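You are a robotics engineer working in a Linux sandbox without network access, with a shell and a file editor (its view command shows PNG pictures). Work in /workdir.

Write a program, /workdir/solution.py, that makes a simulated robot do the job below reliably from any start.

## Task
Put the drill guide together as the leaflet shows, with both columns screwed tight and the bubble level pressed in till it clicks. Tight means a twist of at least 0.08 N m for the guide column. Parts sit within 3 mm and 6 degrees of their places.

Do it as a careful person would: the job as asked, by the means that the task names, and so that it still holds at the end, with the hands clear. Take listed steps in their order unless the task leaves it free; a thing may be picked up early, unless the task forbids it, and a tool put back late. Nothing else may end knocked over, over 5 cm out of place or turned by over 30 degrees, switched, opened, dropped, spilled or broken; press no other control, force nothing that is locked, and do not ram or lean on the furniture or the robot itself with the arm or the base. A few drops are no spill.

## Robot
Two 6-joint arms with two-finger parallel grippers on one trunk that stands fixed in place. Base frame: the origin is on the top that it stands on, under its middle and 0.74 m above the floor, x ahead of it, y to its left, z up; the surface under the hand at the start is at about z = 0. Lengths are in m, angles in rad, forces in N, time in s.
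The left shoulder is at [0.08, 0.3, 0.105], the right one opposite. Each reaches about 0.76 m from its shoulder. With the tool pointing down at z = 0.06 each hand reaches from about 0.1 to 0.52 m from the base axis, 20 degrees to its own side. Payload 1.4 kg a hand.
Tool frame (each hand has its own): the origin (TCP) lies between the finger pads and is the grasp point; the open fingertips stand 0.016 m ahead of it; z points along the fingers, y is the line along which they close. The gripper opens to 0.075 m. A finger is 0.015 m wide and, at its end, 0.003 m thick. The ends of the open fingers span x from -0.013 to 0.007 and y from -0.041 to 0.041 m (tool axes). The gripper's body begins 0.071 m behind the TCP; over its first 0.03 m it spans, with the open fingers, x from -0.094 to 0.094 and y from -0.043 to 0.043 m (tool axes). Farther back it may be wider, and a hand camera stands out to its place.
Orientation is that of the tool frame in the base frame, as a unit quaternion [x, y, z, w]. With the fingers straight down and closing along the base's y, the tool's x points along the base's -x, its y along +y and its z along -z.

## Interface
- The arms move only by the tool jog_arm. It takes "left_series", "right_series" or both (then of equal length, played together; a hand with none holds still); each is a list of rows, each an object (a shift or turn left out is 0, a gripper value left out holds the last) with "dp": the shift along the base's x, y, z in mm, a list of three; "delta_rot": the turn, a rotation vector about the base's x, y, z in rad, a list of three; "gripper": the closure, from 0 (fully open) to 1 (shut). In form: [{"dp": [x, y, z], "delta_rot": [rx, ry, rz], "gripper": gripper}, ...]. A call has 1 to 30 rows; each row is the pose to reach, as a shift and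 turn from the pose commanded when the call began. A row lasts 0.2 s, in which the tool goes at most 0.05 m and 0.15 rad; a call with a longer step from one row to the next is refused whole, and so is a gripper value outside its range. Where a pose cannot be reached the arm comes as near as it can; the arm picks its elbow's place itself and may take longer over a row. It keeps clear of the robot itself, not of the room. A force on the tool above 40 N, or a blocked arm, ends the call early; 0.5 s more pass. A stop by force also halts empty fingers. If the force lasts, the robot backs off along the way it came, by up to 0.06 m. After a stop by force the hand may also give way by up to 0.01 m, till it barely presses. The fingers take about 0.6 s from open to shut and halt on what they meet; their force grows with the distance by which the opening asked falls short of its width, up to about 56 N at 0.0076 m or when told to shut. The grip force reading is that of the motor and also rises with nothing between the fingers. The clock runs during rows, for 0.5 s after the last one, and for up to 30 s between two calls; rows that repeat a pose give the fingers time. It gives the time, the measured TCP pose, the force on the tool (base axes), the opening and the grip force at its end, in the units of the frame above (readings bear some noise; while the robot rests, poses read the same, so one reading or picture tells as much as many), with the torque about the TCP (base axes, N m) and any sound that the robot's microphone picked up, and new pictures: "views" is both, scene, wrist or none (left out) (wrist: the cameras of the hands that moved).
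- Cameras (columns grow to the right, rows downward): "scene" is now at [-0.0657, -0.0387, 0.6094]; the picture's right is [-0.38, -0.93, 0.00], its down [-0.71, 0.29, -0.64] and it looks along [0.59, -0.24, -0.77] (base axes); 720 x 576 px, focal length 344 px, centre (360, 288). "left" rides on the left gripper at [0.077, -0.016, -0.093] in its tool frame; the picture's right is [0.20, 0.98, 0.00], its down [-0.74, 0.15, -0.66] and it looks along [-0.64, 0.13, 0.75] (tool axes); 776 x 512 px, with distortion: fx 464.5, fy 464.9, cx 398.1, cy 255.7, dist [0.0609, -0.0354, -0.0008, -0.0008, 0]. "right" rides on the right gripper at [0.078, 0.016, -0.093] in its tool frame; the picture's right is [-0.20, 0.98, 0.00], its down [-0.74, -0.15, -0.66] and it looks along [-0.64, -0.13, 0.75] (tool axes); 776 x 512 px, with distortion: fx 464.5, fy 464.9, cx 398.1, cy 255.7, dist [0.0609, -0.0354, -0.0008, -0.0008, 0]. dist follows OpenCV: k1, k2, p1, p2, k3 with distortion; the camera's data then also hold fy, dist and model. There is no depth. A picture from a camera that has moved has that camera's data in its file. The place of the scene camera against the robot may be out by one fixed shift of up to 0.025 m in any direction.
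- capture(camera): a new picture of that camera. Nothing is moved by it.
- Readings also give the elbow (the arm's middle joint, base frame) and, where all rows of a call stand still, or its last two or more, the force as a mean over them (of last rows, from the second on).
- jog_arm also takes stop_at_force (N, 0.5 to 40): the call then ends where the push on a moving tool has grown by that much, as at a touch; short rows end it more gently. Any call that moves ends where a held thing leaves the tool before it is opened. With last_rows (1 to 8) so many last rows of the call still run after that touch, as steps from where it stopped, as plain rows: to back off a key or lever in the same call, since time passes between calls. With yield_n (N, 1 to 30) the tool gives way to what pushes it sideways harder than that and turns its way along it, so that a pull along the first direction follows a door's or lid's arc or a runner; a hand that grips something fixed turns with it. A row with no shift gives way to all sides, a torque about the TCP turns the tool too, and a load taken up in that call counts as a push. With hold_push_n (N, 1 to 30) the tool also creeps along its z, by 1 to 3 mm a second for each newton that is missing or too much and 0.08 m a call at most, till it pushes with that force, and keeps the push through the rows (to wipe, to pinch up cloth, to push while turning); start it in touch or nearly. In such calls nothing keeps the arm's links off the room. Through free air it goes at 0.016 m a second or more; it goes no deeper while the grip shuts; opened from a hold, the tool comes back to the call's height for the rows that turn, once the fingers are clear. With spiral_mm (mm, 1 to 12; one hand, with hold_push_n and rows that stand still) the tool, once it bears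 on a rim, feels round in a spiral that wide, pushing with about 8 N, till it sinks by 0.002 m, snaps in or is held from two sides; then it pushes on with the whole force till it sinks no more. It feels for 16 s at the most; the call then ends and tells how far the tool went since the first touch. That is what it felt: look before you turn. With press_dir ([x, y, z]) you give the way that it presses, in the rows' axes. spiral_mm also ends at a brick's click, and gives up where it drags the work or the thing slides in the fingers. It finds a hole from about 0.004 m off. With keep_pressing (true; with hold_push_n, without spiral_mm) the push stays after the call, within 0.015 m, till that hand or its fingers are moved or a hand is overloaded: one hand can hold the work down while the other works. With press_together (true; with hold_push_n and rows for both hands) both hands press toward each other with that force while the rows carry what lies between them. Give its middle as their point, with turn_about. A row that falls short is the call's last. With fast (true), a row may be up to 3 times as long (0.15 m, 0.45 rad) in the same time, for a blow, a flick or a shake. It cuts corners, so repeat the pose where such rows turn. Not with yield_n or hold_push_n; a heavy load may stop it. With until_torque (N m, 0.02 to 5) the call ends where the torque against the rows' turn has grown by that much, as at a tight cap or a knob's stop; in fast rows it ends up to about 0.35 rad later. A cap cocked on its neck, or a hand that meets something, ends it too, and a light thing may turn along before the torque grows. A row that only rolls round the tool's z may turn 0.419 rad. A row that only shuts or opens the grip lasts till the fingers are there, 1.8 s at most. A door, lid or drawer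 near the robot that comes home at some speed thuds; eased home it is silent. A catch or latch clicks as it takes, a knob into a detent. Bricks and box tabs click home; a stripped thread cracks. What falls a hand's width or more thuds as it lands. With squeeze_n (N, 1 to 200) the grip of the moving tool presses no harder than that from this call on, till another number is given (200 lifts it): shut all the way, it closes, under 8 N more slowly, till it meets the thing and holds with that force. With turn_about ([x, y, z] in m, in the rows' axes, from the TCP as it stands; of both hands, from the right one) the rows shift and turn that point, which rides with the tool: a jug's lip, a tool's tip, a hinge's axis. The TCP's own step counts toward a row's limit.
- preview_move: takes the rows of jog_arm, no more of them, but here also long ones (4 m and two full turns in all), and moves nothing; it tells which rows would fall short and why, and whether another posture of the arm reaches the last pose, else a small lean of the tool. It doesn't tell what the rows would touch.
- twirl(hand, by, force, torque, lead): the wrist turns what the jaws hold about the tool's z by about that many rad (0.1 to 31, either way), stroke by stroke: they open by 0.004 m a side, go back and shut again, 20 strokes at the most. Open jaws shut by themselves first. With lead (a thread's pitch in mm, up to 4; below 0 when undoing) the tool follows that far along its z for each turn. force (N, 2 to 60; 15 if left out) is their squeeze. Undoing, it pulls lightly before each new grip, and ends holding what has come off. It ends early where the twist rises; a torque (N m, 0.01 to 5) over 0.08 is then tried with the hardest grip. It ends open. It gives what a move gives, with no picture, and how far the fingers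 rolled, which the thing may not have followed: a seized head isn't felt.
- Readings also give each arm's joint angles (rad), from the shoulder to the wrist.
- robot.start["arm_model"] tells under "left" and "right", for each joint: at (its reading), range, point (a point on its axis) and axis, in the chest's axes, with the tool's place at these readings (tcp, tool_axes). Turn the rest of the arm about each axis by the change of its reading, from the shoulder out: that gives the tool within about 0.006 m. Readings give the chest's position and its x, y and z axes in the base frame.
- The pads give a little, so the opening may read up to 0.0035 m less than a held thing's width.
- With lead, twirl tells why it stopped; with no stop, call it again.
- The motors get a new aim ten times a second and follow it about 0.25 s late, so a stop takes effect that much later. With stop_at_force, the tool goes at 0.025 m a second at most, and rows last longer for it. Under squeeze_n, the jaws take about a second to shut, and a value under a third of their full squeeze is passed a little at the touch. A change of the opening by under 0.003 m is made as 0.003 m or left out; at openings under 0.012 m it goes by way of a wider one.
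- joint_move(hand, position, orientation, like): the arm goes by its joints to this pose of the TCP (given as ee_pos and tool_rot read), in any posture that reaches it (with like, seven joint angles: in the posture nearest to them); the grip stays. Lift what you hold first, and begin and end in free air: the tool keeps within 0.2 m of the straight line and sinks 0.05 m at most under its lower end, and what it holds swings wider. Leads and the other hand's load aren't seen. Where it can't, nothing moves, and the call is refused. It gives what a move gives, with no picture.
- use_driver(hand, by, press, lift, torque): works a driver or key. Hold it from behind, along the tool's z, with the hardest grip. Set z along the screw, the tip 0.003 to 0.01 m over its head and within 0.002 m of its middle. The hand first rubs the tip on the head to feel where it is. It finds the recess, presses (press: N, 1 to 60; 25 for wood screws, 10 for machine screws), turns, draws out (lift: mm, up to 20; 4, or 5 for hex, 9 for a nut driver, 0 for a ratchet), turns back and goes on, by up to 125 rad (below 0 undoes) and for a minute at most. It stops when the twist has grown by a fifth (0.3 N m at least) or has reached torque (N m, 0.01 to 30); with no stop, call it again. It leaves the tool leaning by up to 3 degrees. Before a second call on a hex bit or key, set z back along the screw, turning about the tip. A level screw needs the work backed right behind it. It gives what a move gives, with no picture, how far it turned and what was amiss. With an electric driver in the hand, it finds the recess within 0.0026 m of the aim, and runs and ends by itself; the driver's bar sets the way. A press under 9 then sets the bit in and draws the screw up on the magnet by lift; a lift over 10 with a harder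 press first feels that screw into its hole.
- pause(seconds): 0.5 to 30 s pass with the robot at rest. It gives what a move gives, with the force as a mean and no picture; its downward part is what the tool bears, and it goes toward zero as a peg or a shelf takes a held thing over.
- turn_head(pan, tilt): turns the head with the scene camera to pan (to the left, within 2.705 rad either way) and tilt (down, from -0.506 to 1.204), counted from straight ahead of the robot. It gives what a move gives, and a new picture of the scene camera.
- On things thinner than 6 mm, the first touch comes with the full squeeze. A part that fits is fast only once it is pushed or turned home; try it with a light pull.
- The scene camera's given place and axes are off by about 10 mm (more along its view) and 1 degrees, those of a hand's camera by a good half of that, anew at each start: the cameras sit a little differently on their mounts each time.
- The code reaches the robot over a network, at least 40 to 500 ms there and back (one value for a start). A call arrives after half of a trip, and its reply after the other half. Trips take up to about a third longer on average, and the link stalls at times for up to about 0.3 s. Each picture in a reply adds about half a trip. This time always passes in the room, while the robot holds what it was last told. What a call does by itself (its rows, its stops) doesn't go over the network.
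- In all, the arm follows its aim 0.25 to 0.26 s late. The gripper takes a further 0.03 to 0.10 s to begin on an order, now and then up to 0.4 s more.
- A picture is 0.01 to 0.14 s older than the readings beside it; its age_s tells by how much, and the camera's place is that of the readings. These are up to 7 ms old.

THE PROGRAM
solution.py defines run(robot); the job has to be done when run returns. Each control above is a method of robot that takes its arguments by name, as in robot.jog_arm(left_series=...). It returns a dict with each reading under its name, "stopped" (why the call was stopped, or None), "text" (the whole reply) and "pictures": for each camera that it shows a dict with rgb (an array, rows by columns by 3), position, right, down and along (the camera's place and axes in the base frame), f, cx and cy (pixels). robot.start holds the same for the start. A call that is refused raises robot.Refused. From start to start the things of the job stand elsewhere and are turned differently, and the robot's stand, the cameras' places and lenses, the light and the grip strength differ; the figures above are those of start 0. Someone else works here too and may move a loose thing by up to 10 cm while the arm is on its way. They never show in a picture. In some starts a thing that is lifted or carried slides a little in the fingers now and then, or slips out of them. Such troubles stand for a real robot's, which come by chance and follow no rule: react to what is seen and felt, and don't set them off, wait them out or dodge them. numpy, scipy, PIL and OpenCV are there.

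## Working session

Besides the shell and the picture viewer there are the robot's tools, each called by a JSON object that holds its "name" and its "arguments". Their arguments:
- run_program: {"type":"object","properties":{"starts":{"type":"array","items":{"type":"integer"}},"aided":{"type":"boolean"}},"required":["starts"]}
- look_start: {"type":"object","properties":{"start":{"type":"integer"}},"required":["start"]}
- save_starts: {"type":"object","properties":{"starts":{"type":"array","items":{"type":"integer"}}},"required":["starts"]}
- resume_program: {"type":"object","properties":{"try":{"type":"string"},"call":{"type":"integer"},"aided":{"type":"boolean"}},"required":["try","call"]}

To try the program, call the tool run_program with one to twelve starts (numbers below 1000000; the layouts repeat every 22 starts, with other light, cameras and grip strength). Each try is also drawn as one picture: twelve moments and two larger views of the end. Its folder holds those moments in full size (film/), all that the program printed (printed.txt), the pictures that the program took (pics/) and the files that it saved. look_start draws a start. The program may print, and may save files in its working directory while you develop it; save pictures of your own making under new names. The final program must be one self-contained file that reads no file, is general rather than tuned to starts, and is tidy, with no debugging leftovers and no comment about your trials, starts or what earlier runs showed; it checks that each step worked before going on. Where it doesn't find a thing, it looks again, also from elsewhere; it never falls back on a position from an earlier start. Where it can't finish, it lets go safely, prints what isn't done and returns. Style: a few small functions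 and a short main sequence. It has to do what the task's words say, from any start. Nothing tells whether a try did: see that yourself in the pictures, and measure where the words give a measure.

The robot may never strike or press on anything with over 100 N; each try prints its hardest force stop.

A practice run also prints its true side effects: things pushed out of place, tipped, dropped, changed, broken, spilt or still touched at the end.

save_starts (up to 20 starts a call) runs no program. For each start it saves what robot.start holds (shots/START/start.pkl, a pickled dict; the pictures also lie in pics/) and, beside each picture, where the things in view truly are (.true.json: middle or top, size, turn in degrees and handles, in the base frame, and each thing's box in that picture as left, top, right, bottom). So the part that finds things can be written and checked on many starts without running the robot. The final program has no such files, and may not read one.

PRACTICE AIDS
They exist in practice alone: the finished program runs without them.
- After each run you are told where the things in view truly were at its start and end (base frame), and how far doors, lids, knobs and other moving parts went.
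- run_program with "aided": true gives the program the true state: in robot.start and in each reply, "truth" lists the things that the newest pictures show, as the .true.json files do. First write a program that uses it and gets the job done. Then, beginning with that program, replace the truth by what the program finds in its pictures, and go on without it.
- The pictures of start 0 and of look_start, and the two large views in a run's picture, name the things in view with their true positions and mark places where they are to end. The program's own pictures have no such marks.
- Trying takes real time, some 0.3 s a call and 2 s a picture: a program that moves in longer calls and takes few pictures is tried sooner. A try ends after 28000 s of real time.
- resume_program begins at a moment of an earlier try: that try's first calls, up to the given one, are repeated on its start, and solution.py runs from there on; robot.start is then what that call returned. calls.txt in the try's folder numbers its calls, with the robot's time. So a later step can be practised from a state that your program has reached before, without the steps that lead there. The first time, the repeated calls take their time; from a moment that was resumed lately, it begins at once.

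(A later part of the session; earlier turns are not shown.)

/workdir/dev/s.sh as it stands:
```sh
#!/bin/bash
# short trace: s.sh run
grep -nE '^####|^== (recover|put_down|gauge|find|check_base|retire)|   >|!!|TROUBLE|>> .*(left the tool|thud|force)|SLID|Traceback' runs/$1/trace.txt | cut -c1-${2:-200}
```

View /workdir/runs/024_start1/film.png

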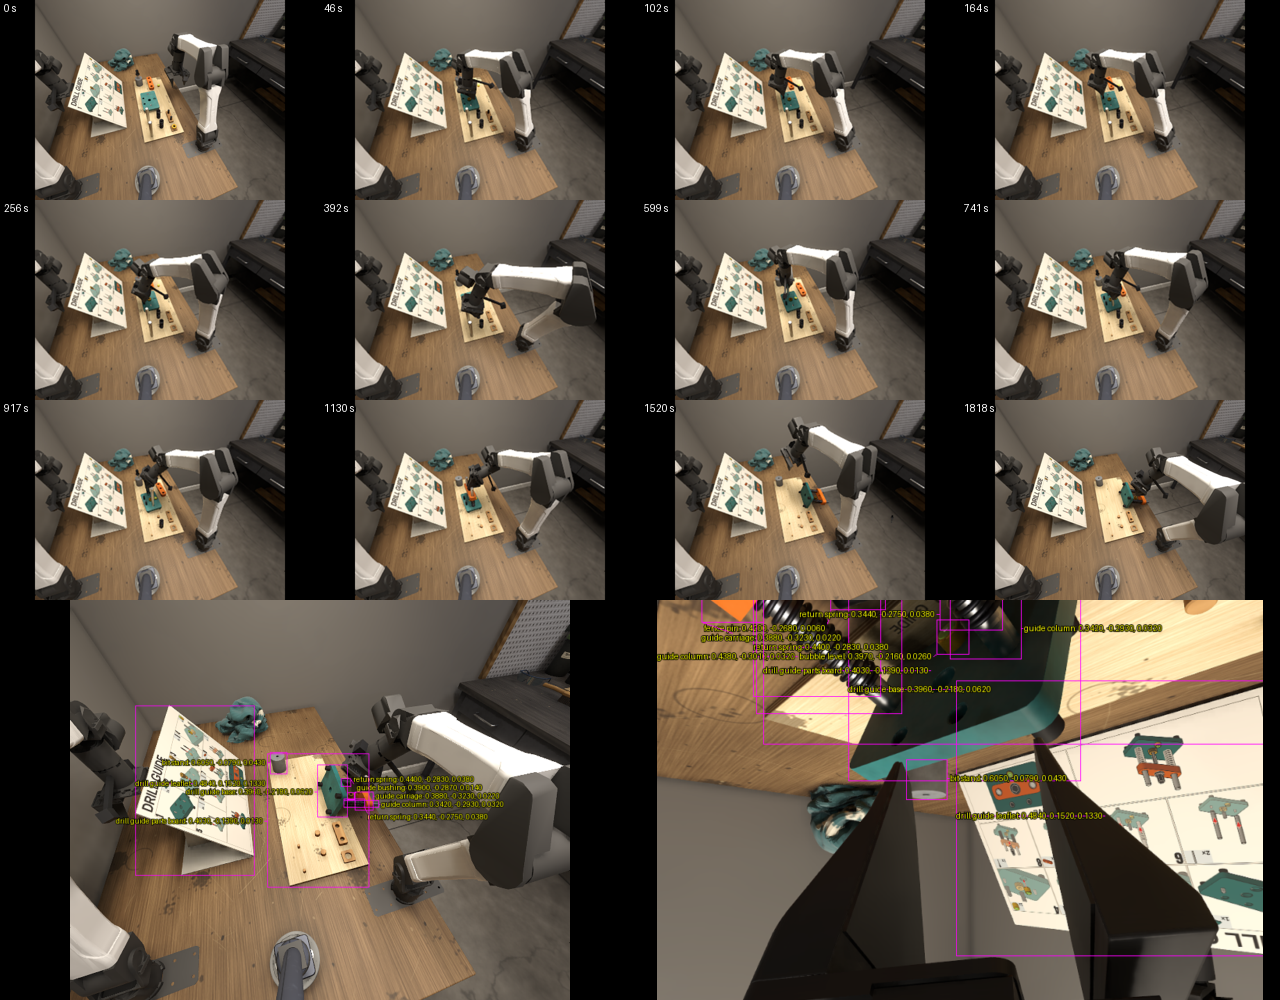

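```bash
cd /workdir && sed -n '1263,1302p;1398,1440p' runs/024_start1/trace.txt | cut -c1-250
```

```text
#### step spindle
  [869] preview_move every row is in reach
   > best_grasp at 110 az 67 lean 62 tool tilt 62 cpu 1.5
== pick spindle
  [870] t1019 n2 dp[0 0 0] dr[0. 0. 0.] g0.52  -> [ 319.8 -123.4  146.4] F[1.  1.1 0.5] M[0.02 0.02 0.01] w35.7 gf0.1
   route [array([ 295., -173.,  135.]), array([ 459., -166.,  177.]), array([ 588., -127.,  135.])] cpu 0.6
  [871] t1021 n4 dp[-24.  -51.8  -9.3] dr[1.5 0.3 0.6]  -> [ 295.2 -174.9  137.4] F[-0.2  1.1  1.8] M[-0.04  0.01 -0.01] w35.7 gf0.0
  [872] t1023 n8 dp[163.9   7.9  42.9] dr[  7.8 -20.5  22. ]  -> [ 458.5 -167.7  179.3] F[-1.9 -1.4 -1. ] M[ 0.    0.   -0.01] w35.7 gf0.1
  [873] t1025 n7 dp[128.1  41.1 -40.5] dr[ 2.8 -9.3 39.8]  -> [ 587.3 -126.4  140.3] F[-3.7  1.  -0.8] M[-0.01 -0.03 -0.01] w35.7 gf0.1
  pic326 pick tcp[ 586.  -129.1  137.6] off[-1.3 -2.7 -2.7] fix[-2.5 -2.6  1. ] stan56/0.93 spin125/0.78
  [875] t1027 n4 dp[ 9.9 23.5 -5.9] dr[ 0.   0.1 -0.1]  -> [ 596.1 -102.7  135. ] F[-4.2 -0.6 -1.3] M[-0.01  0.    0.  ] w35.7 gf0.1
  pic327 pick tcp[ 596.5 -108.   131.2] off[ 0.4 -5.3 -3.8] fix[ 1.2 -2.4 -1. ] stan55/0.87 spin125/0.86
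  [877] t1028 n3 dp[ 7.9 22.1 -2.8] dr[ 0.   0.1 -0.1]  -> [604.6 -80.2 132.6] F[-4.2 -1.2 -0.9] M[ 0.03 -0.03  0.03] w35.7 gf0.0
  pic328 pick tcp[605.4 -84.8 128.3] off[ 0.8 -4.6 -4.3] fix[-0.1  0.9 -0.5] stan39/0.85 spin127/0.78
  [879] t1030 n4 dp[0 0 0] dr[0. 0. 0.] g1.00 squeeze_n=40 -> [605.5 -80.1 132.4] F[-3.9 -0.2 -0.8] M[ 0.06 -0.08  0.06] w18.4 gf39.1
  pic329 pick tcp[606.4 -83.6 127.7] off[ 0.9 -3.5 -4.7] fix[ 0.1  1.1 -0.4] stan39/0.87 spin106/0.91
      spindle [206.3  22.4   3.9] r[ 0.8  0.1 -6.4]  spindle [606. -78.  79.] y-3.0 t1
  [881] t1032 n7 dp[ 0.3  0.1 64. ] dr[-0. -0. -0.]  -> [604.6 -80.7 192.5] F[6.8 0.  1. ] M[0.03 0.03 0.05] w18.4 gf38.9
== carry_over spindle [0 0]
== lift spindle
  [882] t1034 n3 dp[ 0.1  0.  20.1] dr[-0. -0.  0.]  -> [604.3 -80.8 213.2] F[-4.  -1.6 -2.9] M[ 0.03 -0.06 -0.02] w18.4 gf38.3
  pic330 lift tcp[604.7 -84.4 208.5] off[ 0.4 -3.6 -4.7] fix[0. 0. 0.] spin113/0.81
     held [203.2  21.1  84.6] t 1   spindle [604. -80. 159.] y-3.0 t1
      yaw 0.62 10.0
   route [array([ 519., -192.,  274.]), array([ 389., -222.,  224.])] cpu 0.5
  [884] t1038 n8 dp[ -83.  -109.7   65.4] dr[ -0.2  -0.4 -11.1]  -> [ 521.5 -190.6  276.7] F[ 5.5 -0.8  1.9] M[-0.06  0.04 -0.07] w18.4 gf38.4
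   !! carry_over a pose is out of reach
== recover spindle [0 0]
  pic331 recover tcp[ 519.5 -192.5  272. ] off[-2.  -1.9 -4.7] fix[0. 0. 0.] spin113/0.81
     held [112.8 -83.4 148.2] t 1   spindle [ 521. -188.  224.] y-14.0 t1
== carry_over spindle [0 0]
== lift spindle
  [886] t1040 n2 dp[-0.  0. -0.] dr[ 0. -0. -0.]  -> [ 521.5 -190.6  276. ] F[2.7 0.4 0.9] M[-0.01 -0.04  0.  ] w18.4 gf38.1
  pic332 lift tcp[ 519.5 -192.5  271.3] off[-2.  -1.9 -4.7] fix[0. 0. 0.] spin113/0.79
     held [112.9 -83.3 147.4] t 1   spindle [ 521. -188.  224.] y-14.0 t1
      yaw 0.62 10.0
   route [array([ 485., -193.,  263.]), array([ 389., -222.,  224.])] cpu 0.3
  [888] t1042 n3 dp[-34.6  -1.   -8.4] dr[ 1.2 -1.5 -5.2]  -> [ 486.4 -191.7  266.9] F[ 2.6 -0.8 -0.3] M[ 0.01 -0.01  0.02] w18.4 gf37.2
   !! carry_over a pose is out of reach
== recover spindle [0 0]
== recover spindle [0 0]
  pic349 recover tcp[ 432.6 -194.8  223.5] off[ 2.   0.8 -0.3] fix[-1.1 -2.4 -1.9] colu62/0.69 colu33/0.97 spin113/0.77
     held [ 32.3 -80.4  99.7] t 2   spindle [ 432. -196.  172.] y-7.0 t1
== carry_over spindle [0 0]
== lift spindle
  [922] t1079 n6 dp[ 0.2  0.  50. ] dr[ 0.  0. -0.]  -> [ 430.8 -196.   273.6] F[-3.1  0.8 -4.6] M[ 0.01 -0.04  0.03] w18.4 gf37.1
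  pic350 lift tcp[ 432.5 -194.9  273.9] off[1.7 1.1 0.3] fix[-0.1  0.4  0.7] spin113/0.80
     held [ 32.1 -80.7 150.1] t 2   spindle [ 432. -196.  222.] y-7.0 t1
      yaw 0.62 10.0
   route [array([ 385., -225.,  224.]), array([ 387., -222.,  224.])] cpu 0.1
  [924] t1081 n5 dp[-46.3 -31.1 -50.5] dr[-0.2  1.1  7.7]  -> [ 385.1 -227.   222.1] F[ 1.6 -0.6  0.4] M[-0.08 -0.01 -0.02] w18.4 gf36.8
  [925] t1082 n3 dp[2.2 2.1 1. ] dr[0.1 0.2 8. ]  -> [ 387.7 -223.6  222.6] F[ 1.3 -1.  -0.6] M[ 0.03 -0.04  0.  ] w18.4 gf37.2
  pic351 lift tcp[ 387.1 -222.2  222.8] off[-0.6  1.4  0.2] fix[-0.1 -1.  -1.1] colu69/0.93 colu63/0.79 carr87/0.97 stan24/1.00 spin113/0.78
     held [ -17.6 -106.4   98.9] t 1   spindle [ 387. -224.  172.] y9.0 t1
   route [array([ 360., -171.,  279.]), array([ 402., -116.,  266.])] cpu 0.3
  [927] t1085 n5 dp[-29.3  51.6  56.9] dr[ 0.5  0.7 -9.2]  -> [ 358.7 -172.9  281.7] F[-1.5 -0.5 -2.4] M[ 0.05 -0.03  0.02] w16.7 gf34.5
  [928] t1087 n4 dp[ 39.8  56.6 -15.2] dr[-0.5 -0.2 10.4]  -> [ 398.2 -117.4  265.3] F[ 4.7 -0.3  0.6] M[-0.06  0.07 -0.05] w16.7 gf34.9
  pic352 lift tcp[ 400.9 -115.8  265.8] off[2.7 1.6 0.5] fix[-0.4  1.2  1.1] colu12/0.67 spin112/0.88
     held [ -1.3  -1.2 141.5] t 0   spindle [ 397. -119.  213.] y-8.0 t1
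== insert spindle [0 0]
  [930] t1089 n3 dp[  0.8   0.5 -14.5] dr[ 0.4 -0.2  0.2]  -> [ 398.7 -116.8  249.8] F[ 3.1 -1.2  0.5] M[0.   0.02 0.01] w16.7 gf34.5
  pic353 insert tcp[ 399.4 -115.8  251.8] off[0.7 1.  2. ] fix[-2.2 -0.6  1.5] colu26/0.73 spin112/0.89
     held [ -2.7  -0.3 127.5] t 0   spindle [ 398. -118.  198.] y-8.0 t1
  [932] t1090 n2 dp[ 1.9  0.4 -0.3] dr[-0.  -0.   0.2]  -> [ 399.7 -116.6  250.5] F[-1.7  0.1 -3.1] M[-0.02  0.    0.02] w16.7 gf34.8
  pic354 insert tcp[ 399.8 -116.3  253. ] off[0.1 0.3 2.5] fix[-0.6 -0.7  0.5] colu25/0.76 spin112/0.89
     held [ -2.1  -0.9 128.7] t 0   spindle [ 399. -118.  198.] y-8.0 t1
  [934] t1091 n2 dp[ 1.6  0.8 -1.2] dr[-0.   0.1  0.2]  -> [ 402.6 -115.3  249. ] F[-3.9  0.7 -4. ] M[-0.03 -0.07 -0.04] w16.7 gf34.5
  pic355 insert tcp[ 403.  -115.7  251.5] off[ 0.4 -0.4  2.5] fix[ 0.3 -0.6  0.1] colu26/0.77 spin112/0.90
     held [  1.1  -1.  127.2] t 0   spindle [ 402. -117.  197.] y-8.0 t0
  [936] t1092 n2 dp[-0.7  0.4 -0.1] dr[ 0.1  0.1 -0.1]  -> [ 402.4 -115.5  249.2] F[-0.8 -0.7 -1.8] M[ 0.   -0.02 -0.01] w16.7 gf34.3
  pic356 insert tcp[ 402.7 -115.9  251.5] off[ 0.3 -0.4  2.3] fix[-0.1 -0.  -0.3] colu26/0.81 spin112/0.90
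     held [  1.   -1.  127.2] t 0   spindle [ 402. -117.  197.] y-8.0 t0
  [938] t1093 n2 dp[-0.5  0.5 -0.1] dr[ 0.1  0.1 -0. ]  -> [ 401.7 -114.5  249. ] F[ 1.7 -0.9 -0.9] M[-0.02 -0.01 -0.02] w16.7 gf35.1
  pic357 insert tcp[ 402.  -115.4  251.6] off[ 0.3 -0.9  2.6] fix[-0.1 -0.5  0.3] colu26/0.81 spin112/0.90
     held [  0.1  -0.7 127.3] t 0   spindle [ 401. -116.  197.] y-8.0 t1
  [940] t1095 n2 dp[ 0.   0.2 -0.2] dr[ 0.1  0.1 -0.1]  -> [ 401.3 -114.8  248.1] F[ 2.7 -0.4 -0.2] M[-0.03 -0.03 -0.01] w16.7 gf34.7
  pic358 insert tcp[ 401.6 -115.6  250.4] off[ 0.3 -0.8  2.3] fix[-0.   0.1 -0.3] colu27/0.81 spin112/0.88
     held [ -0.6  -0.6 126.1] t 0   spindle [ 401. -117.  196.] y-8.0 t1
  [942] t1096 n4 dp[ 0.5  0.5 -8. ] dr[ 0.1 -0.  -0. ] stop_at_force=12 -> [ 402.1 -113.9  240.3] F[-0.6  0.2 -1.9] M[-0.03  0.02  0.  ] w16.7 gf34.6
  pic359 insert tcp[ 402.4 -114.1  241.6] off[ 0.3 -0.2  1.3] fix[-0.1  0.6 -1. ] colu35/0.86 spin112/0.88
     held [  0.6   0.8 117.3] t 0   spindle [ 401. -115.  188.] y-8.0 t1
  [944] t1099 n7 dp[ -0.3  -1.1 -20. ] dr[ 0.1  0.2 -0.2] stop_at_force=12 -> [ 401.4 -114.9  221.1] F[ 2.3 -0.4 -1.3] M[-0.01  0.   -0.01] w16.7 gf35.1
  pic360 insert tcp[ 402.8 -112.1  220.1] off[ 1.4  2.8 -1. ] fix[ 1.1  3.  -2.3] colu57/0.91 colu32/0.94 spin112/0.85
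```

```bash
cd /workdir && dev/s.sh 024_start20 | tail -60 | cut -c1-150;  dev/s.sh 024_start2 | cut -c1-150
```

```text
433:  [274] t344 n4 dp[ 0.5 -0.4 -9.7] dr[ 0.1  0.  -0. ] stop_at_force=12 -> [432.6 -62.8  80.4] F[-2.1 -1.   0. ] M[-0.04  0.03  0.01] w10.8 gf26.2 
439:     held [24.1 36.  41.7] t 2 SLID ence pin [ 242. -178.   33.] y-2.0 t0 | ence pin [432. -63.  78.] y-13.0 t4
461:     held [27.1 40.5 25.9] t 6 SLID ence pin [ 242. -178.   33.] y-2.0 t0 | ence pin [436. -55.  61.] y-14.0 t19
465:     held [23.4 26.  27.5] t 14 SLID ence pin [ 242. -178.   33.] y-2.0 t0 | ence pin [433. -67.  65.] y-15.0 t23
490:     held [25.  35.4 29.1] t 3 SLID ence pin [ 242. -178.   33.] y-2.0 t0 | ence pin [434. -62.  63.] y-15.0 t14
494:     held [23.3 29.9 39.6] t 9 SLID ence pin [ 242. -178.   33.] y-2.0 t0 | ence pin [433. -64.  74.] y-16.0 t15
528:  [334] t414 n5 dp[ -3.3  -3.3 -11.4] dr[-1.1  0.5 -0.1] stop_at_force=12 -> [436.2 -53.7  68.3] F[-2.3 -1.7  1.9] M[ 0.11 -0.09  0.04] w10.8 gf26
534:     held [23.3 36.7 36.8] t 6 SLID ence pin [ 242. -178.   33.] y-2.0 t0 | ence pin [434. -57.  70.] y-15.0 t10
567:#### step fence pin
569:   > best_grasp at 33 az 79 lean 15 tool tilt 15 cpu 1.4
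589:     held [-163.9  -90.5   50.1] t 3 SLID ence pin [ 240. -179.   85.] y-1.0 t0 | ence pin [434. -59.  49.] y-14.0 t0
618:#### step bubble level
621:   > best_grasp at 13 az 69 lean 20 tool tilt 20 cpu 0.8
683:#### step setting the carriage aside
685:   > best_grasp at 17 az -1 lean 32 tool tilt 32 cpu 0.0
726:#### step column
729:   > best_grasp at 72.5 az 79 lean 22 tool tilt 22 cpu 0.8
893:#### step column
896:   > best_grasp at 72.5 az 79 lean 22 tool tilt 22 cpu 1.1
1063:#### step spring
1065:   > best_grasp at 54 az 79 lean 45 tool tilt 45 cpu 0.7
1138:#### step spring
1140:   > best_grasp at 54 az 79 lean 45 tool tilt 45 cpu 0.6
1210:#### step carriage
1212:   > best_grasp at 17 az -1 lean 32 tool tilt 32 cpu 0.0
1276:#### step spindle
1278:   > best_grasp at 110 az 69 lean 62 tool tilt 62 cpu 1.4
1302:   !! carry_over a pose is out of reach
1303:== recover spindle [0 0]
1314:   !! carry_over a pose is out of reach
1315:== recover spindle [0 0]
1323:     held [ 56.9 -75.8 150.7] t 4 SLID  spindle [ 461. -180.  225.] y-21.0 t1
1327:   !! carry_over a pose is out of reach
1328:== recover spindle [0 0]
1331:     held [-40.2 -86.  120.8] t 1 SLID  spindle [ 362. -182.  195.] y-25.0 t2
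1340:   !! carry_over a pose is out of reach
1341:== recover spindle [0 0]
1352:   !! carry_over a pose is out of reach
1353:== recover spindle [0 0]
1361:     held [ -22.8 -122.   148.1] t 1 SLID  spindle [ 377. -217.  219.] y-24.0 t3
1365:   !! carry_over a pose is out of reach
1366:== recover spindle [0 0]
1377:   !! carry_over a pose is out of reach
1378:== recover spindle [0 0]
1389:   !! carry_over a pose is out of reach
1390:== recover spindle [0 0]
1401:   !! carry_over a pose is out of reach
1402:== recover spindle [0 0]
1413:   !! carry_over a pose is out of reach
1414:== recover spindle [0 0]
1425:   !! carry_over a pose is out of reach
1426:== recover spindle [0 0]
1437:   !! carry_over a pose is out of reach
1438:== recover spindle [0 0]
1441:TROUBLE the spindle could not be put in its place
1442:== retire
1443:== put_down spindle
1444:   > rest -4.05 mid[ 327. -170.   26.] t90 dir-66
1445:   !! put_down there is no room to put the spindle down
1446:TROUBLE there is no room to put the spindle down
1:#### step finding the kit
10:#### step bushing
12:   > best_grasp at 23.5 az 77 lean 12 tool tilt 12 cpu 1.0
55:#### step fence pin
57:   > best_grasp at 33 az 77 lean 15 tool tilt 15 cpu 1.0
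87:     held [22.4 32.8 32. ] t 6 SLID ence pin [428. -77.  65.] y-10.0 t1
91:     held [21.8 32.  32.7] t 6 SLID ence pin [429. -76.  65.] y-10.0 t4
95:     held [21.  30.8 33.3] t 10 SLID ence pin [429. -75.  66.] y-9.0 t8
132:  [85] t85 n4 dp[-0.2  0.3 -8. ] dr[0.2 0.1 0. ] stop_at_force=12 -> [424.5 -79.6  78.7] F[-0.2  0.2  1.1] M[-0.04  0.06  0.  ] w10.8 gf30.1 >> st
183:     held [20.9 30.4 33. ] t 5 SLID ence pin [429. -74.  65.] y-9.0 t17
313:== put_down pin
314:   > rest 1.0 mid[ 353. -231.   33.] t0 dir-147
327:     held [ -39.  -112.8   23.2] t 6 SLID ence pin [ 367. -226.   52.] y-3.0 t22
331:     held [ -39.5 -122.7    7.7] t 2 SLID ence pin [ 367. -232.   36.] y-2.0 t16
338:  [216] t192 n3 dp[-0.   0.2 -7.5] dr[ 0.3  0.3 -0.2] stop_at_force=12 -> [ 363.  -239.1   49.6] F[-2.1  0.   0.4] M[0.01 0.04 0.01] w10.8 gf29.5 
349:   !! let_go the pin is not where it was let go
350:== recover pin [24 36]
354:== find pin
364:   > polish 0.92 mid[ 349. -260.   13.] t66 dir79
365:   > found mid[ 349. -260.   13.] t114 dir-101 TRUE ence pin [ 242. -204.   33.] y0.0 t0 | ence pin [ 360. -262.   14.] y-21.0 t114 cpu 15
367:   > best_grasp none
369:   > best_pinch at 31 az -101 lean 90 tool tilt 24 cpu 8.6
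384:== put_down pin
385:   > rest 0.7 mid[ 353. -223.   18.] t90 dir-68
417:   > best_grasp at 31 az -68 lean 55 tool tilt 34 cpu 2.6
463:#### step fence pin
465:   > best_grasp at 33 az 77 lean 15 tool tilt 15 cpu 1.0
496:     held [-24.3  35.   29. ] t 1 SLID ence pin [381. -76.  66.] y-11.0 t0 | ence pin [429. -75.  49.] y-150.0 t0
500:     held [-24.6  36.9  27.5] t 2 SLID ence pin [380. -74.  67.] y-10.0 t0 | ence pin [429. -75.  49.] y-150.0 t0
504:     held [-24.9  34.2  29.9] t 5 SLID ence pin [380. -76.  71.] y-11.0 t2 | ence pin [429. -75.  49.] y-150.0 t0
508:     held [-24.7  34.8  29.3] t 3 SLID ence pin [380. -76.  74.] y-11.0 t5 | ence pin [429. -75.  49.] y-150.0 t0
512:     held [-24.7  34.8  29.2] t 4 SLID ence pin [380. -76.  76.] y-11.0 t7 | ence pin [429. -75.  49.] y-150.0 t0
516:     held [-24.2  35.6  28.4] t 1 SLID ence pin [380. -77.  79.] y-11.0 t10 | ence pin [429. -75.  49.] y-150.0 t0
531:#### step bubble level
534:   > best_grasp at 13 az 67 lean 20 tool tilt 20 cpu 1.0
584:#### step setting the carriage aside
586:   > best_grasp at 17 az -3 lean 32 tool tilt 32 cpu 0.1
631:#### step column
634:   > best_grasp at 72.5 az 77 lean 22 tool tilt 22 cpu 1.0
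801:#### step column
804:   > best_grasp at 72.5 az 77 lean 22 tool tilt 22 cpu 0.9
829:     held [-50.5  -0.5  56.3] t 0 SLID e column [ 355. -112.  130.] y-9.0 t1 | e column [ 453. -111.  117.] y-16.0 t0
834:  [558] t684 n4 dp[ 0.2 -0.4 -8. ] dr[0.  0.  0.1] stop_at_force=12 -> [ 353.6 -115.3  150.1] F[-3.9 -2.   0.7] M[ 0.08 -0.04  0.  ] w15.4 gf35.6 
840:== gauge column [-48   0]
850:  [568] t693 n3 dp[-0.4  0.4 -8. ] dr[-0.5  0.1 -0.2] stop_at_force=12 -> [ 354.5 -134.8  146.9] F[1.2 1.1 2.5] M[-0.02  0.03 -0.03] w15.4 gf35.0 
993:#### step spring
995:   > best_grasp at 54 az 77 lean 45 tool tilt 45 cpu 0.7
1062:#### step spring
1064:   > best_grasp at 54 az 77 lean 45 tool tilt 45 cpu 0.6
1137:#### step carriage
1139:   > best_grasp at 17 az -4 lean 32 tool tilt 32 cpu 0.0
1212:#### step spindle
1214:   > best_grasp at 110 az 57 lean 55 tool tilt 55 cpu 1.5
1290:== retire
```

```bash
cd /workdir && sed -n '1440,1716p' runs/024_start1/trace.txt | grep -v '^  pic' | sed -E 's/dr\[[^]]*\]//; s/gf[0-9.]+//; s/stop_at_force=12/SF/' | cut -c1-170 | head -120
```

```text
     held [-0.1  4.3 95.8] t 1   spindle [ 400. -115.  169.] y-7.0 t1
  [946] t1101 n7 dp[ -0.7  -3.5 -20. ]  SF -> [ 400.3 -117.9  201.1] F[2.5 0.6 0.1] M[0.03 0.05 0.02] w16.7 
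     held [-1.   0.1 74.1] t 1   spindle [ 399. -118.  149.] y-7.0 t1
  [948] t1103 n7 dp[  0.3  -1.  -20. ]  SF -> [ 401.  -117.5  184. ] F[ 1.3  1.  -0.3] M[ 0.02  0.01 -0.03] w16.7 
     held [ 2.4  1.5 57.1] t 1   spindle [ 401. -117.  132.] y-7.0 t2
  [950] t1105 n7 dp[ -0.4  -1.5 -20. ]  SF -> [ 401.1 -117.7  166. ] F[3.  2.4 1.2] M[-0.04  0.06 -0.03] w16.7 
     held [ 2.6  4.4 39.7] t 2   spindle [ 401. -116.  115.] y-7.0 t2
  [952] t1107 n4 dp[-0.6 -1.7 -8.1]  SF -> [ 401.2 -117.   164.4] F[-1.4  0.4  5.3] M[-0.17  0.07 -0.03] w16.7 
     held [ 2.4  4.8 39.1] t 2   spindle [ 401. -116.  114.] y-7.0 t2
  [954] t1109 n5 dp[ 0.1  0.  23.2]   -> [ 401.5 -117.6  181.2] F[-1.9  3.1 -3.2] M[ 0.18 -0.06  0.01] w16.7 
     held [ 1.7  2.  54.7] t 0   spindle [ 401. -117.  129.] y-7.0 t1
  [956] t1110 n3 dp[ -1.1  -1.8 -12.6]   -> [ 401.2 -117.9  171.1] F[3.9 2.8 0.2] M[ 0.1  -0.01 -0.03] w16.7 
     held [ 1.9  2.7 44.5] t 1   spindle [ 401. -117.  119.] y-7.0 t1
  [958] t1112 n2 dp[-0.7 -1.3 -1.7]   -> [ 401.  -118.3  170.9] F[4.7 4.6 0.6] M[0.13 0.   0.  ] w16.7 
     held [ 2.3  2.9 44.5] t 1   spindle [ 401. -116.  119.] y-7.0 t2
  [960] t1113 n2 dp[-0.5 -1.2 -1.7]   -> [ 401.4 -118.4  170.1] F[-1.7  6.8 -1.1] M[ 0.21 -0.13 -0.02] w16.7 
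     held [ 2.3  2.6 43.9] t 1   spindle [ 401. -117.  119.] y-7.0 t1
  [962] t1114 n2 dp[-0.6 -1.2 -1.3]   -> [ 401.8 -118.7  170. ] F[-0.6  7.  -2.1] M[ 0.18 -0.09 -0.01] w16.7 
     held [ 1.7  2.7 43.9] t 1   spindle [ 401. -117.  119.] y-7.0 t1
  [964] t1116 n2 dp[-0.8 -1.2 -1.3]   -> [ 401.3 -119.   169.2] F[4.  5.7 0.8] M[ 0.23 -0.05  0.01] w16.7 
     held [ 2.   2.7 43.3] t 1   spindle [ 401. -117.  118.] y-7.0 t2
  [966] t1117 n2 dp[-0.6 -1.2 -0.9]   -> [ 401.3 -119.4  169.1] F[ 0.6  6.8 -1.2] M[ 0.25 -0.08  0.02] w16.7 
     held [ 1.7  1.9 43.2] t 0   spindle [ 401. -117.  118.] y-7.0 t2
  [968] t1119 n4 dp[ -0.9  -1.5 -11.7]  SF -> [ 401.  -118.   166.1] F[-0.5  1.2  0.6] M[ 0.08 -0.04  0.03] w16.7  >> stopped in row 4 (right hand): the force on the tool
     held [ 2.9  5.9 39.8] t 3   spindle [ 401. -116.  114.] y-7.0 t2
  [970] t1120 n4 dp[ 0.1  0.  16. ]   -> [ 401.2 -118.4  179.7] F[-0.9  3.3 -3.6] M[ 0.1  -0.06  0.02] w16.7 
     held [ 2.1  3.5 52.9] t 1   spindle [ 401. -117.  128.] y-7.0 t2
  [972] t1122 n3 dp[ -1.    0.5 -10.1]   -> [ 401.  -117.6  172.9] F[-0.3  1.   0.2] M[ 0.07 -0.02  0.  ] w16.7 
     held [ 2.2  2.5 46.7] t 1   spindle [ 401. -117.  122.] y-7.0 t1
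  [974] t1124 n2 dp[-0.7 -0.2 -2.7]   -> [ 401.  -117.3  169. ] F[ 3.4  2.  -0.7] M[ 0.08  0.   -0.01] w16.7 
     held [ 2.1  1.9 42.2] t 1   spindle [ 401. -117.  117.] y-7.0 t1
  [976] t1125 n2 dp[-0.7 -0.7  0.4]   -> [ 401.1 -117.6  169.7] F[-2.   3.  -4.5] M[ 0.17 -0.08  0.02] w16.7 
     held [ 2.2  1.9 43. ] t 1   spindle [ 401. -117.  118.] y-7.0 t1
  [978] t1126 n2 dp[-0.7 -0.6 -0.1]   -> [ 401.3 -117.9  169.7] F[-0.9  4.3 -2.1] M[ 0.11 -0.09 -0.03] w16.7 
     held [ 1.8  1.9 43. ] t 0   spindle [ 401. -117.  118.] y-7.0 t1
  [980] t1128 n2 dp[-0.8 -0.6 -0.1]   -> [ 401.1 -117.9  169.2] F[4.3 2.9 0.9] M[ 0.06 -0.03 -0.02] w16.7 
     held [ 1.8  2.1 42.4] t 0   spindle [ 401. -117.  117.] y-7.0 t1
  [982] t1129 n2 dp[-0.7 -0.6  0.3]   -> [ 401.1 -118.2  169.4] F[ 5.4  5.1 -1. ] M[ 0.13 -0.04  0.  ] w16.7 
     held [ 1.8  2.3 42.6] t 0   spindle [ 401. -117.  118.] y-7.0 t1
  [984] t1130 n4 dp[ -1.1  -0.8 -11.1]  SF -> [ 400.2 -118.1  164.3] F[4.2 2.  4.5] M[-0.23  0.08 -0.05] w16.7 
     held [ 2.8  5.4 38.5] t 2   spindle [ 401. -117.  113.] y-7.0 t2
  [986] t1132 n4 dp[ 0.  0. 17.]   -> [ 400.4 -118.3  175.9] F[ 2.1  3.9 -3.9] M[ 0.25 -0.14  0.04] w16.7 
     held [ 1.6  2.6 49. ] t 1   spindle [ 400. -117.  124.] y-7.0 t2
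  [988] t1134 n2 dp[-0.4 -2.7 -7.5]   -> [ 400.8 -119.   174.2] F[1.4 5.6 1.2] M[ 0.12 -0.07 -0.05] w16.7 
     held [ 1.9  2.6 48.5] t 1   spindle [ 400. -117.  123.] y-7.0 t2
  [990] t1135 n2 dp[-0.3 -1.8 -4.9]   -> [ 401.1 -119.4  169.4] F[-1.6  6.6 -3.6] M[ 0.3  -0.11 -0.05] w16.7 
     held [ 1.8  2.5 43.5] t 1   spindle [ 401. -117.  119.] y-7.0 t2
  [992] t1136 n2 dp[-0.5 -1.7 -1.4]   -> [ 401.  -119.9  169.5] F[5.1 6.6 1.2] M[ 0.12 -0.05  0.  ] w16.7 
     held [ 1.8  2.4 43.4] t 1   spindle [ 401. -117.  119.] y-7.0 t3
  [994] t1137 n2 dp[-0.5 -1.6 -1.3]   -> [ 400.4 -120.9  169. ] F[ 0.5  7.9 -3.1] M[ 0.27 -0.1   0.01] w16.7 
     held [ 1.8  0.9 43.1] t 1   spindle [ 401. -116.  119.] y-7.0 t4
  [996] t1138 n2 dp[-0.4 -1.1 -1.1]   -> [ 400.5 -121.2  169. ] F[3.6 7.6 0.4] M[ 0.21 -0.14  0.  ] w16.7 
     held [ 1.5  0.8 43.1] t 0   spindle [ 401. -117.  118.] y-7.0 t4
  [998] t1140 n2 dp[-0.4 -1.1 -1.1]   -> [ 400.5 -121.3  168.8] F[5.6 6.1 2. ] M[ 0.14 -0.08 -0.05] w16.7 
     held [ 1.5  0.9 43. ] t 1   spindle [ 401. -117.  118.] y-7.0 t4
  [1000] t1141 n4 dp[ -0.6  -1.6 -11.5]  SF -> [ 400.2 -121.3  165.6] F[ 1.6  3.  11.6] M[-0.17  0.07  0.01] w16.7 
     held [ 1.9  3.8 41.8] t 2   spindle [ 401. -116.  117.] y-7.0 t4
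  [1002] t1143 n5 dp[ 0.1  0.  20.3]   -> [ 400.8 -124.5  173.1] F[ 1.2  8.  -4.7] M[ 0.37 -0.18 -0.02] w16.7 
     held [ 0.2 -2.9 45.7] t 2   spindle [ 401. -120.  122.] y-7.0 t3
  [1004] t1144 n2 dp[ 0.2 -1.  -0.9]   -> [ 400.6 -124.6  173.1] F[ 5.3  8.9 -1.3] M[ 0.28 -0.13 -0.03] w16.7 
     held [ 0.9 -0.3 46. ] t 0   spindle [ 401. -118.  122.] y-7.0 t5
  [1006] t1146 n5 dp[  0.5   0.4 -14.5]  SF -> [ 400.6 -121.9  173.7] F[-0.8  0.7  0.9] M[0.   0.05 0.03] w16.7  >> stopped in row 5 (right hand): the force on the tool c
     held [ 1.7  3.6 47.1] t 3   spindle [ 401. -116.  122.] y-7.0 t7
  [1008] t1148 n4 dp[ 0.  0. 16.]   -> [ 400.3 -122.9  186.2] F[ 1.   0.7 -2.9] M[ 0.06 -0.02  0.02] w16.7 
     held [ 0.   2.6 59. ] t 3   spindle [ 400. -117.  134.] y-7.0 t6
  [1010] t1149 n3 dp[-1.7  2.6 -8.7]   -> [ 399.5 -119.7  180.1] F[ 4.1 -0.3  0.4] M[ 0.11 -0.03  0.03] w16.7 
     held [ 1.3 -0.  53.1] t 1   spindle [ 400. -117.  128.] y-7.0 t4
  [1012] t1151 n2 dp[-1.1  0.4 -2.1]   -> [ 399.4 -119.8  179.2] F[-0.8  1.6 -2. ] M[ 0.11 -0.09  0.04] w16.7 
     held [ 1.6 -0.2 52.2] t 1   spindle [ 400. -117.  128.] y-7.0 t4
  [1014] t1152 n2 dp[-0.9  0.2 -1.4]   -> [ 399.4 -119.   177.1] F[-0.2  0.9 -1.9] M[ 0.06 -0.09  0.03] w16.7 
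     held [ 0.9 -0.1 50.2] t 0   spindle [ 400. -117.  126.] y-7.0 t4
  [1016] t1153 n2 dp[-0.9 -0.1 -0. ]   -> [ 399.2 -118.9  176.8] F[ 2.3 -0.2  0.2] M[ 0.06 -0.01  0.  ] w16.7 
     held [ 0.8 -0.2 49.7] t 0   spindle [ 400. -117.  125.] y-7.0 t4
  [1018] t1154 n2 dp[-0.9 -0.1  0.3]   -> [ 399.2 -119.1  177.1] F[ 4.2  1.1 -1.3] M[ 0.13 -0.01  0.05] w16.7 
     held [ 0.9 -0.4 49.8] t 1   spindle [ 400. -117.  125.] y-7.0 t3
  [1020] t1156 n2 dp[-0.8 -0.3  0.2]   -> [ 399.5 -120.   177.3] F[ 2.9  1.9 -1.2] M[ 0.11 -0.09 -0.03] w16.7 
     held [ 0.9 -0.3 49.9] t 1   spindle [ 400. -117.  125.] y-7.0 t3
  [1022] t1158 n6 dp[ -1.3  -0.3 -18.4]  SF -> [ 398.6 -118.1  166.8] F[ 2.4 -0.6  7. ] M[-0.27  0.07 -0.04] w16.7 
     held [ 1.9  3.1 41. ] t 2   spindle [ 400. -116.  116.] y-7.0 t4
  [1024] t1160 n5 dp[ 0.1  0.  19.5]   -> [ 399.1 -119.8  178.7] F[ 0.5  2.3 -3.5] M[ 0.15 -0.12  0.  ] w16.7 
     held [ 1.5  1.4 52.2] t 1   spindle [ 400. -117.  127.] y-7.0 t3
  [1026] t1161 n3 dp[ 0.   2.2 -8.2]   -> [ 399.1 -117.8  172.2] F[1.5 1.3 0.5] M[ 0.07 -0.03  0.02] w16.7 
     held [ 0.4  1.7 45.8] t 0   spindle [ 400. -117.  121.] y-7.0 t2
  [1028] t1163 n2 dp[-0.4  1.1 -1.3]   -> [ 399.  -117.3  169.5] F[ 2.3  1.7 -0.5] M[ 0.14 -0.04  0.01] w16.7 
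     held [ 0.   1.4 42.8] t 0   spindle [ 400. -117.  118.] y-7.0 t2
  [1030] t1164 n2 dp[-0.4  0.7  0.8]   -> [ 398.5 -116.3  169.3] F[ 0.5  0.9 -1.7] M[ 0.09 -0.08  0.01] w16.7 
     held [-0.   0.7 42.4] t 1   spindle [ 399. -117.  118.] y-7.0 t2
  [1032] t1165 n2 dp[-0.3  0.5  1.1]   -> [ 398.7 -116.6  169.5] F[-0.1  1.4 -3.2] M[ 0.06 -0.11  0.04] w16.7 
     held [-0.1  0.8 42.5] t 1   spindle [ 399. -117.  118.] y-7.0 t2
  [1034] t1166 n2 dp[-0.4  0.5  1. ]   -> [ 399.1 -117.2  169.5] F[ 2.2  0.7 -2.2] M[ 0.06 -0.07 -0.02] w16.7 
     held [-0.   0.8 42.4] t 1   spindle [ 399. -117.  118.] y-7.0 t2
  [1036] t1168 n2 dp[-0.3  0.5  1.1]   -> [ 399.1 -117.6  169.7] F[ 4.3  1.4 -1.7] M[ 0.   -0.07  0.03] w16.7 
     held [ 0.2  0.9 42.5] t 0   spindle [ 399. -117.  118.] y-7.0 t2
  [1038] t1170 n4 dp[ -0.4   0.7 -11. ]  SF -> [ 398.3 -115.9  164.7] F[ 4.  -4.6  5.5] M[-0.34  0.01  0.  ] w16.7 
     held [ 1.6  3.8 38.6] t 1   spindle [ 400. -117.  114.] y-7.0 t2
  [1040] t1171 n4 dp[ 0.   0.  17.1]   -> [ 398.1 -115.6  175.7] F[ 2.4  0.4 -3.1] M[ 0.04 -0.16  0.02] w16.7 
     held [ 0.5  2.5 48.6] t 0   spindle [ 399. -117.  124.] y-7.0 t1
  [1042] t1173 n3 dp[ 0.3 -4.7 -7. ]   -> [ 399.1 -118.7  172.9] F[ 1.1  2.5 -0.6] M[ 0.04 -0.13 -0.05] w16.7 
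     held [ 1.4  3.7 46.8] t 1   spindle [ 399. -117.  122.] y-6.0 t2
  [1044] t1174 n2 dp[ 0.4 -2.9 -3.6]   -> [ 398.9 -118.9  171.8] F[4.7 2.9 0.2] M[ 0.1  -0.1   0.02] w16.7 
     held [ 1.6  3.8 45.5] t 1   spindle [ 399. -117.  120.] y-6.0 t2
  [1046] t1175 n2 dp[ 0.3 -2.7 -2.7]   -> [ 399.3 -119.4  171.3] F[6.1 5.3 1.2] M[ 0.09 -0.1   0.  ] w16.7 
     held [ 0.9  3.8 45.1] t 1   spindle [ 399. -117.  120.] y-6.0 t2
  [1048] t1177 n2 dp[ 0.1 -2.7 -2.4]   -> [ 399.4 -120.4  170.9] F[5.4 6.2 1. ] M[ 0.17 -0.06 -0.01] w16.7 
     held [ 1.1  4.1 45.1] t 2   spindle [ 399. -117.  120.] y-6.0 t2
  [1050] t1178 n2 dp[ 0.1 -2.5 -2.4]   -> [ 399.6 -121.   170.4] F[ 1.7  7.1 -1.1] M[ 0.28 -0.12  0.02] w16.7 
     held [ 1.   3.4 45. ] t 1   spindle [ 399. -117.  120.] y-6.0 t3
  [1052] t1179 n2 dp[ 0.1 -2.5 -2.3]   -> [ 399.5 -121.4  169.3] F[4.1 7.  0.8] M[ 0.26 -0.05  0.03] w16.7 
     held [ 0.9  2.7 44.4] t 1   spindle [ 400. -117.  120.] y-6.0 t3
  [1054] t1181 n5 dp[ -0.1  -3.4 -12.9]  SF -> [ 399.8 -122.2  165.3] F[0.8 5.2 9.4] M[-0.08  0.07 -0.02] w16.7 
     held [ 1.4  3.3 41.8] t 2   spindle [ 400. -117.  117.] y-7.0 t4
  [1056] t1183 n5 dp[ 0.1  0.  20.3]   -> [ 400.5 -126.8  172.3] F[ 2.8  9.2 -4.2] M[ 0.36 -0.18  0.01] w16.7 
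     held [ 0.2 -4.7 44.6] t 3   spindle [ 400. -123.  122.] y-7.0 t3
  [1058] t1184 n3 dp[ 0.4 -0.6  0.3]   -> [ 400.5 -128.   173.1] F[ 5.2  7.8 -1.8] M[ 0.26 -0.15 -0.01] w16.7 
     held [ 0.4 -0.6 45.2] t 0   spindle [ 400. -121.  122.] y-7.0 t5
  [1060] t1186 n2 dp[ 0.2  1.1 -0.2]   -> [ 400.4 -127.3  172.6] F[ 5.7  8.9 -1.3] M[ 0.26 -0.09 -0.03] w16.7 
     held [ 0.7  0.4 45.4] t 1   spindle [ 400. -120.  122.] y-7.0 t6
  [1062] t1187 n2 dp[ 0.4  1.5 -0.4]   -> [ 400.1 -126.2  172.7] F[ 2.3  8.5 -4.4] M[ 0.37 -0.18 -0.02] w16.7 
     held [ 0.7  0.4 45.4] t 1   spindle [ 400. -120.  122.] y-7.0 t6
  [1064] t1188 n2 dp[ 0.4  1.5 -0.4]   -> [ 400.5 -124.7  172.3] F[ 0.9  8.6 -3.6] M[ 0.31 -0.16  0.02] w16.7 
```

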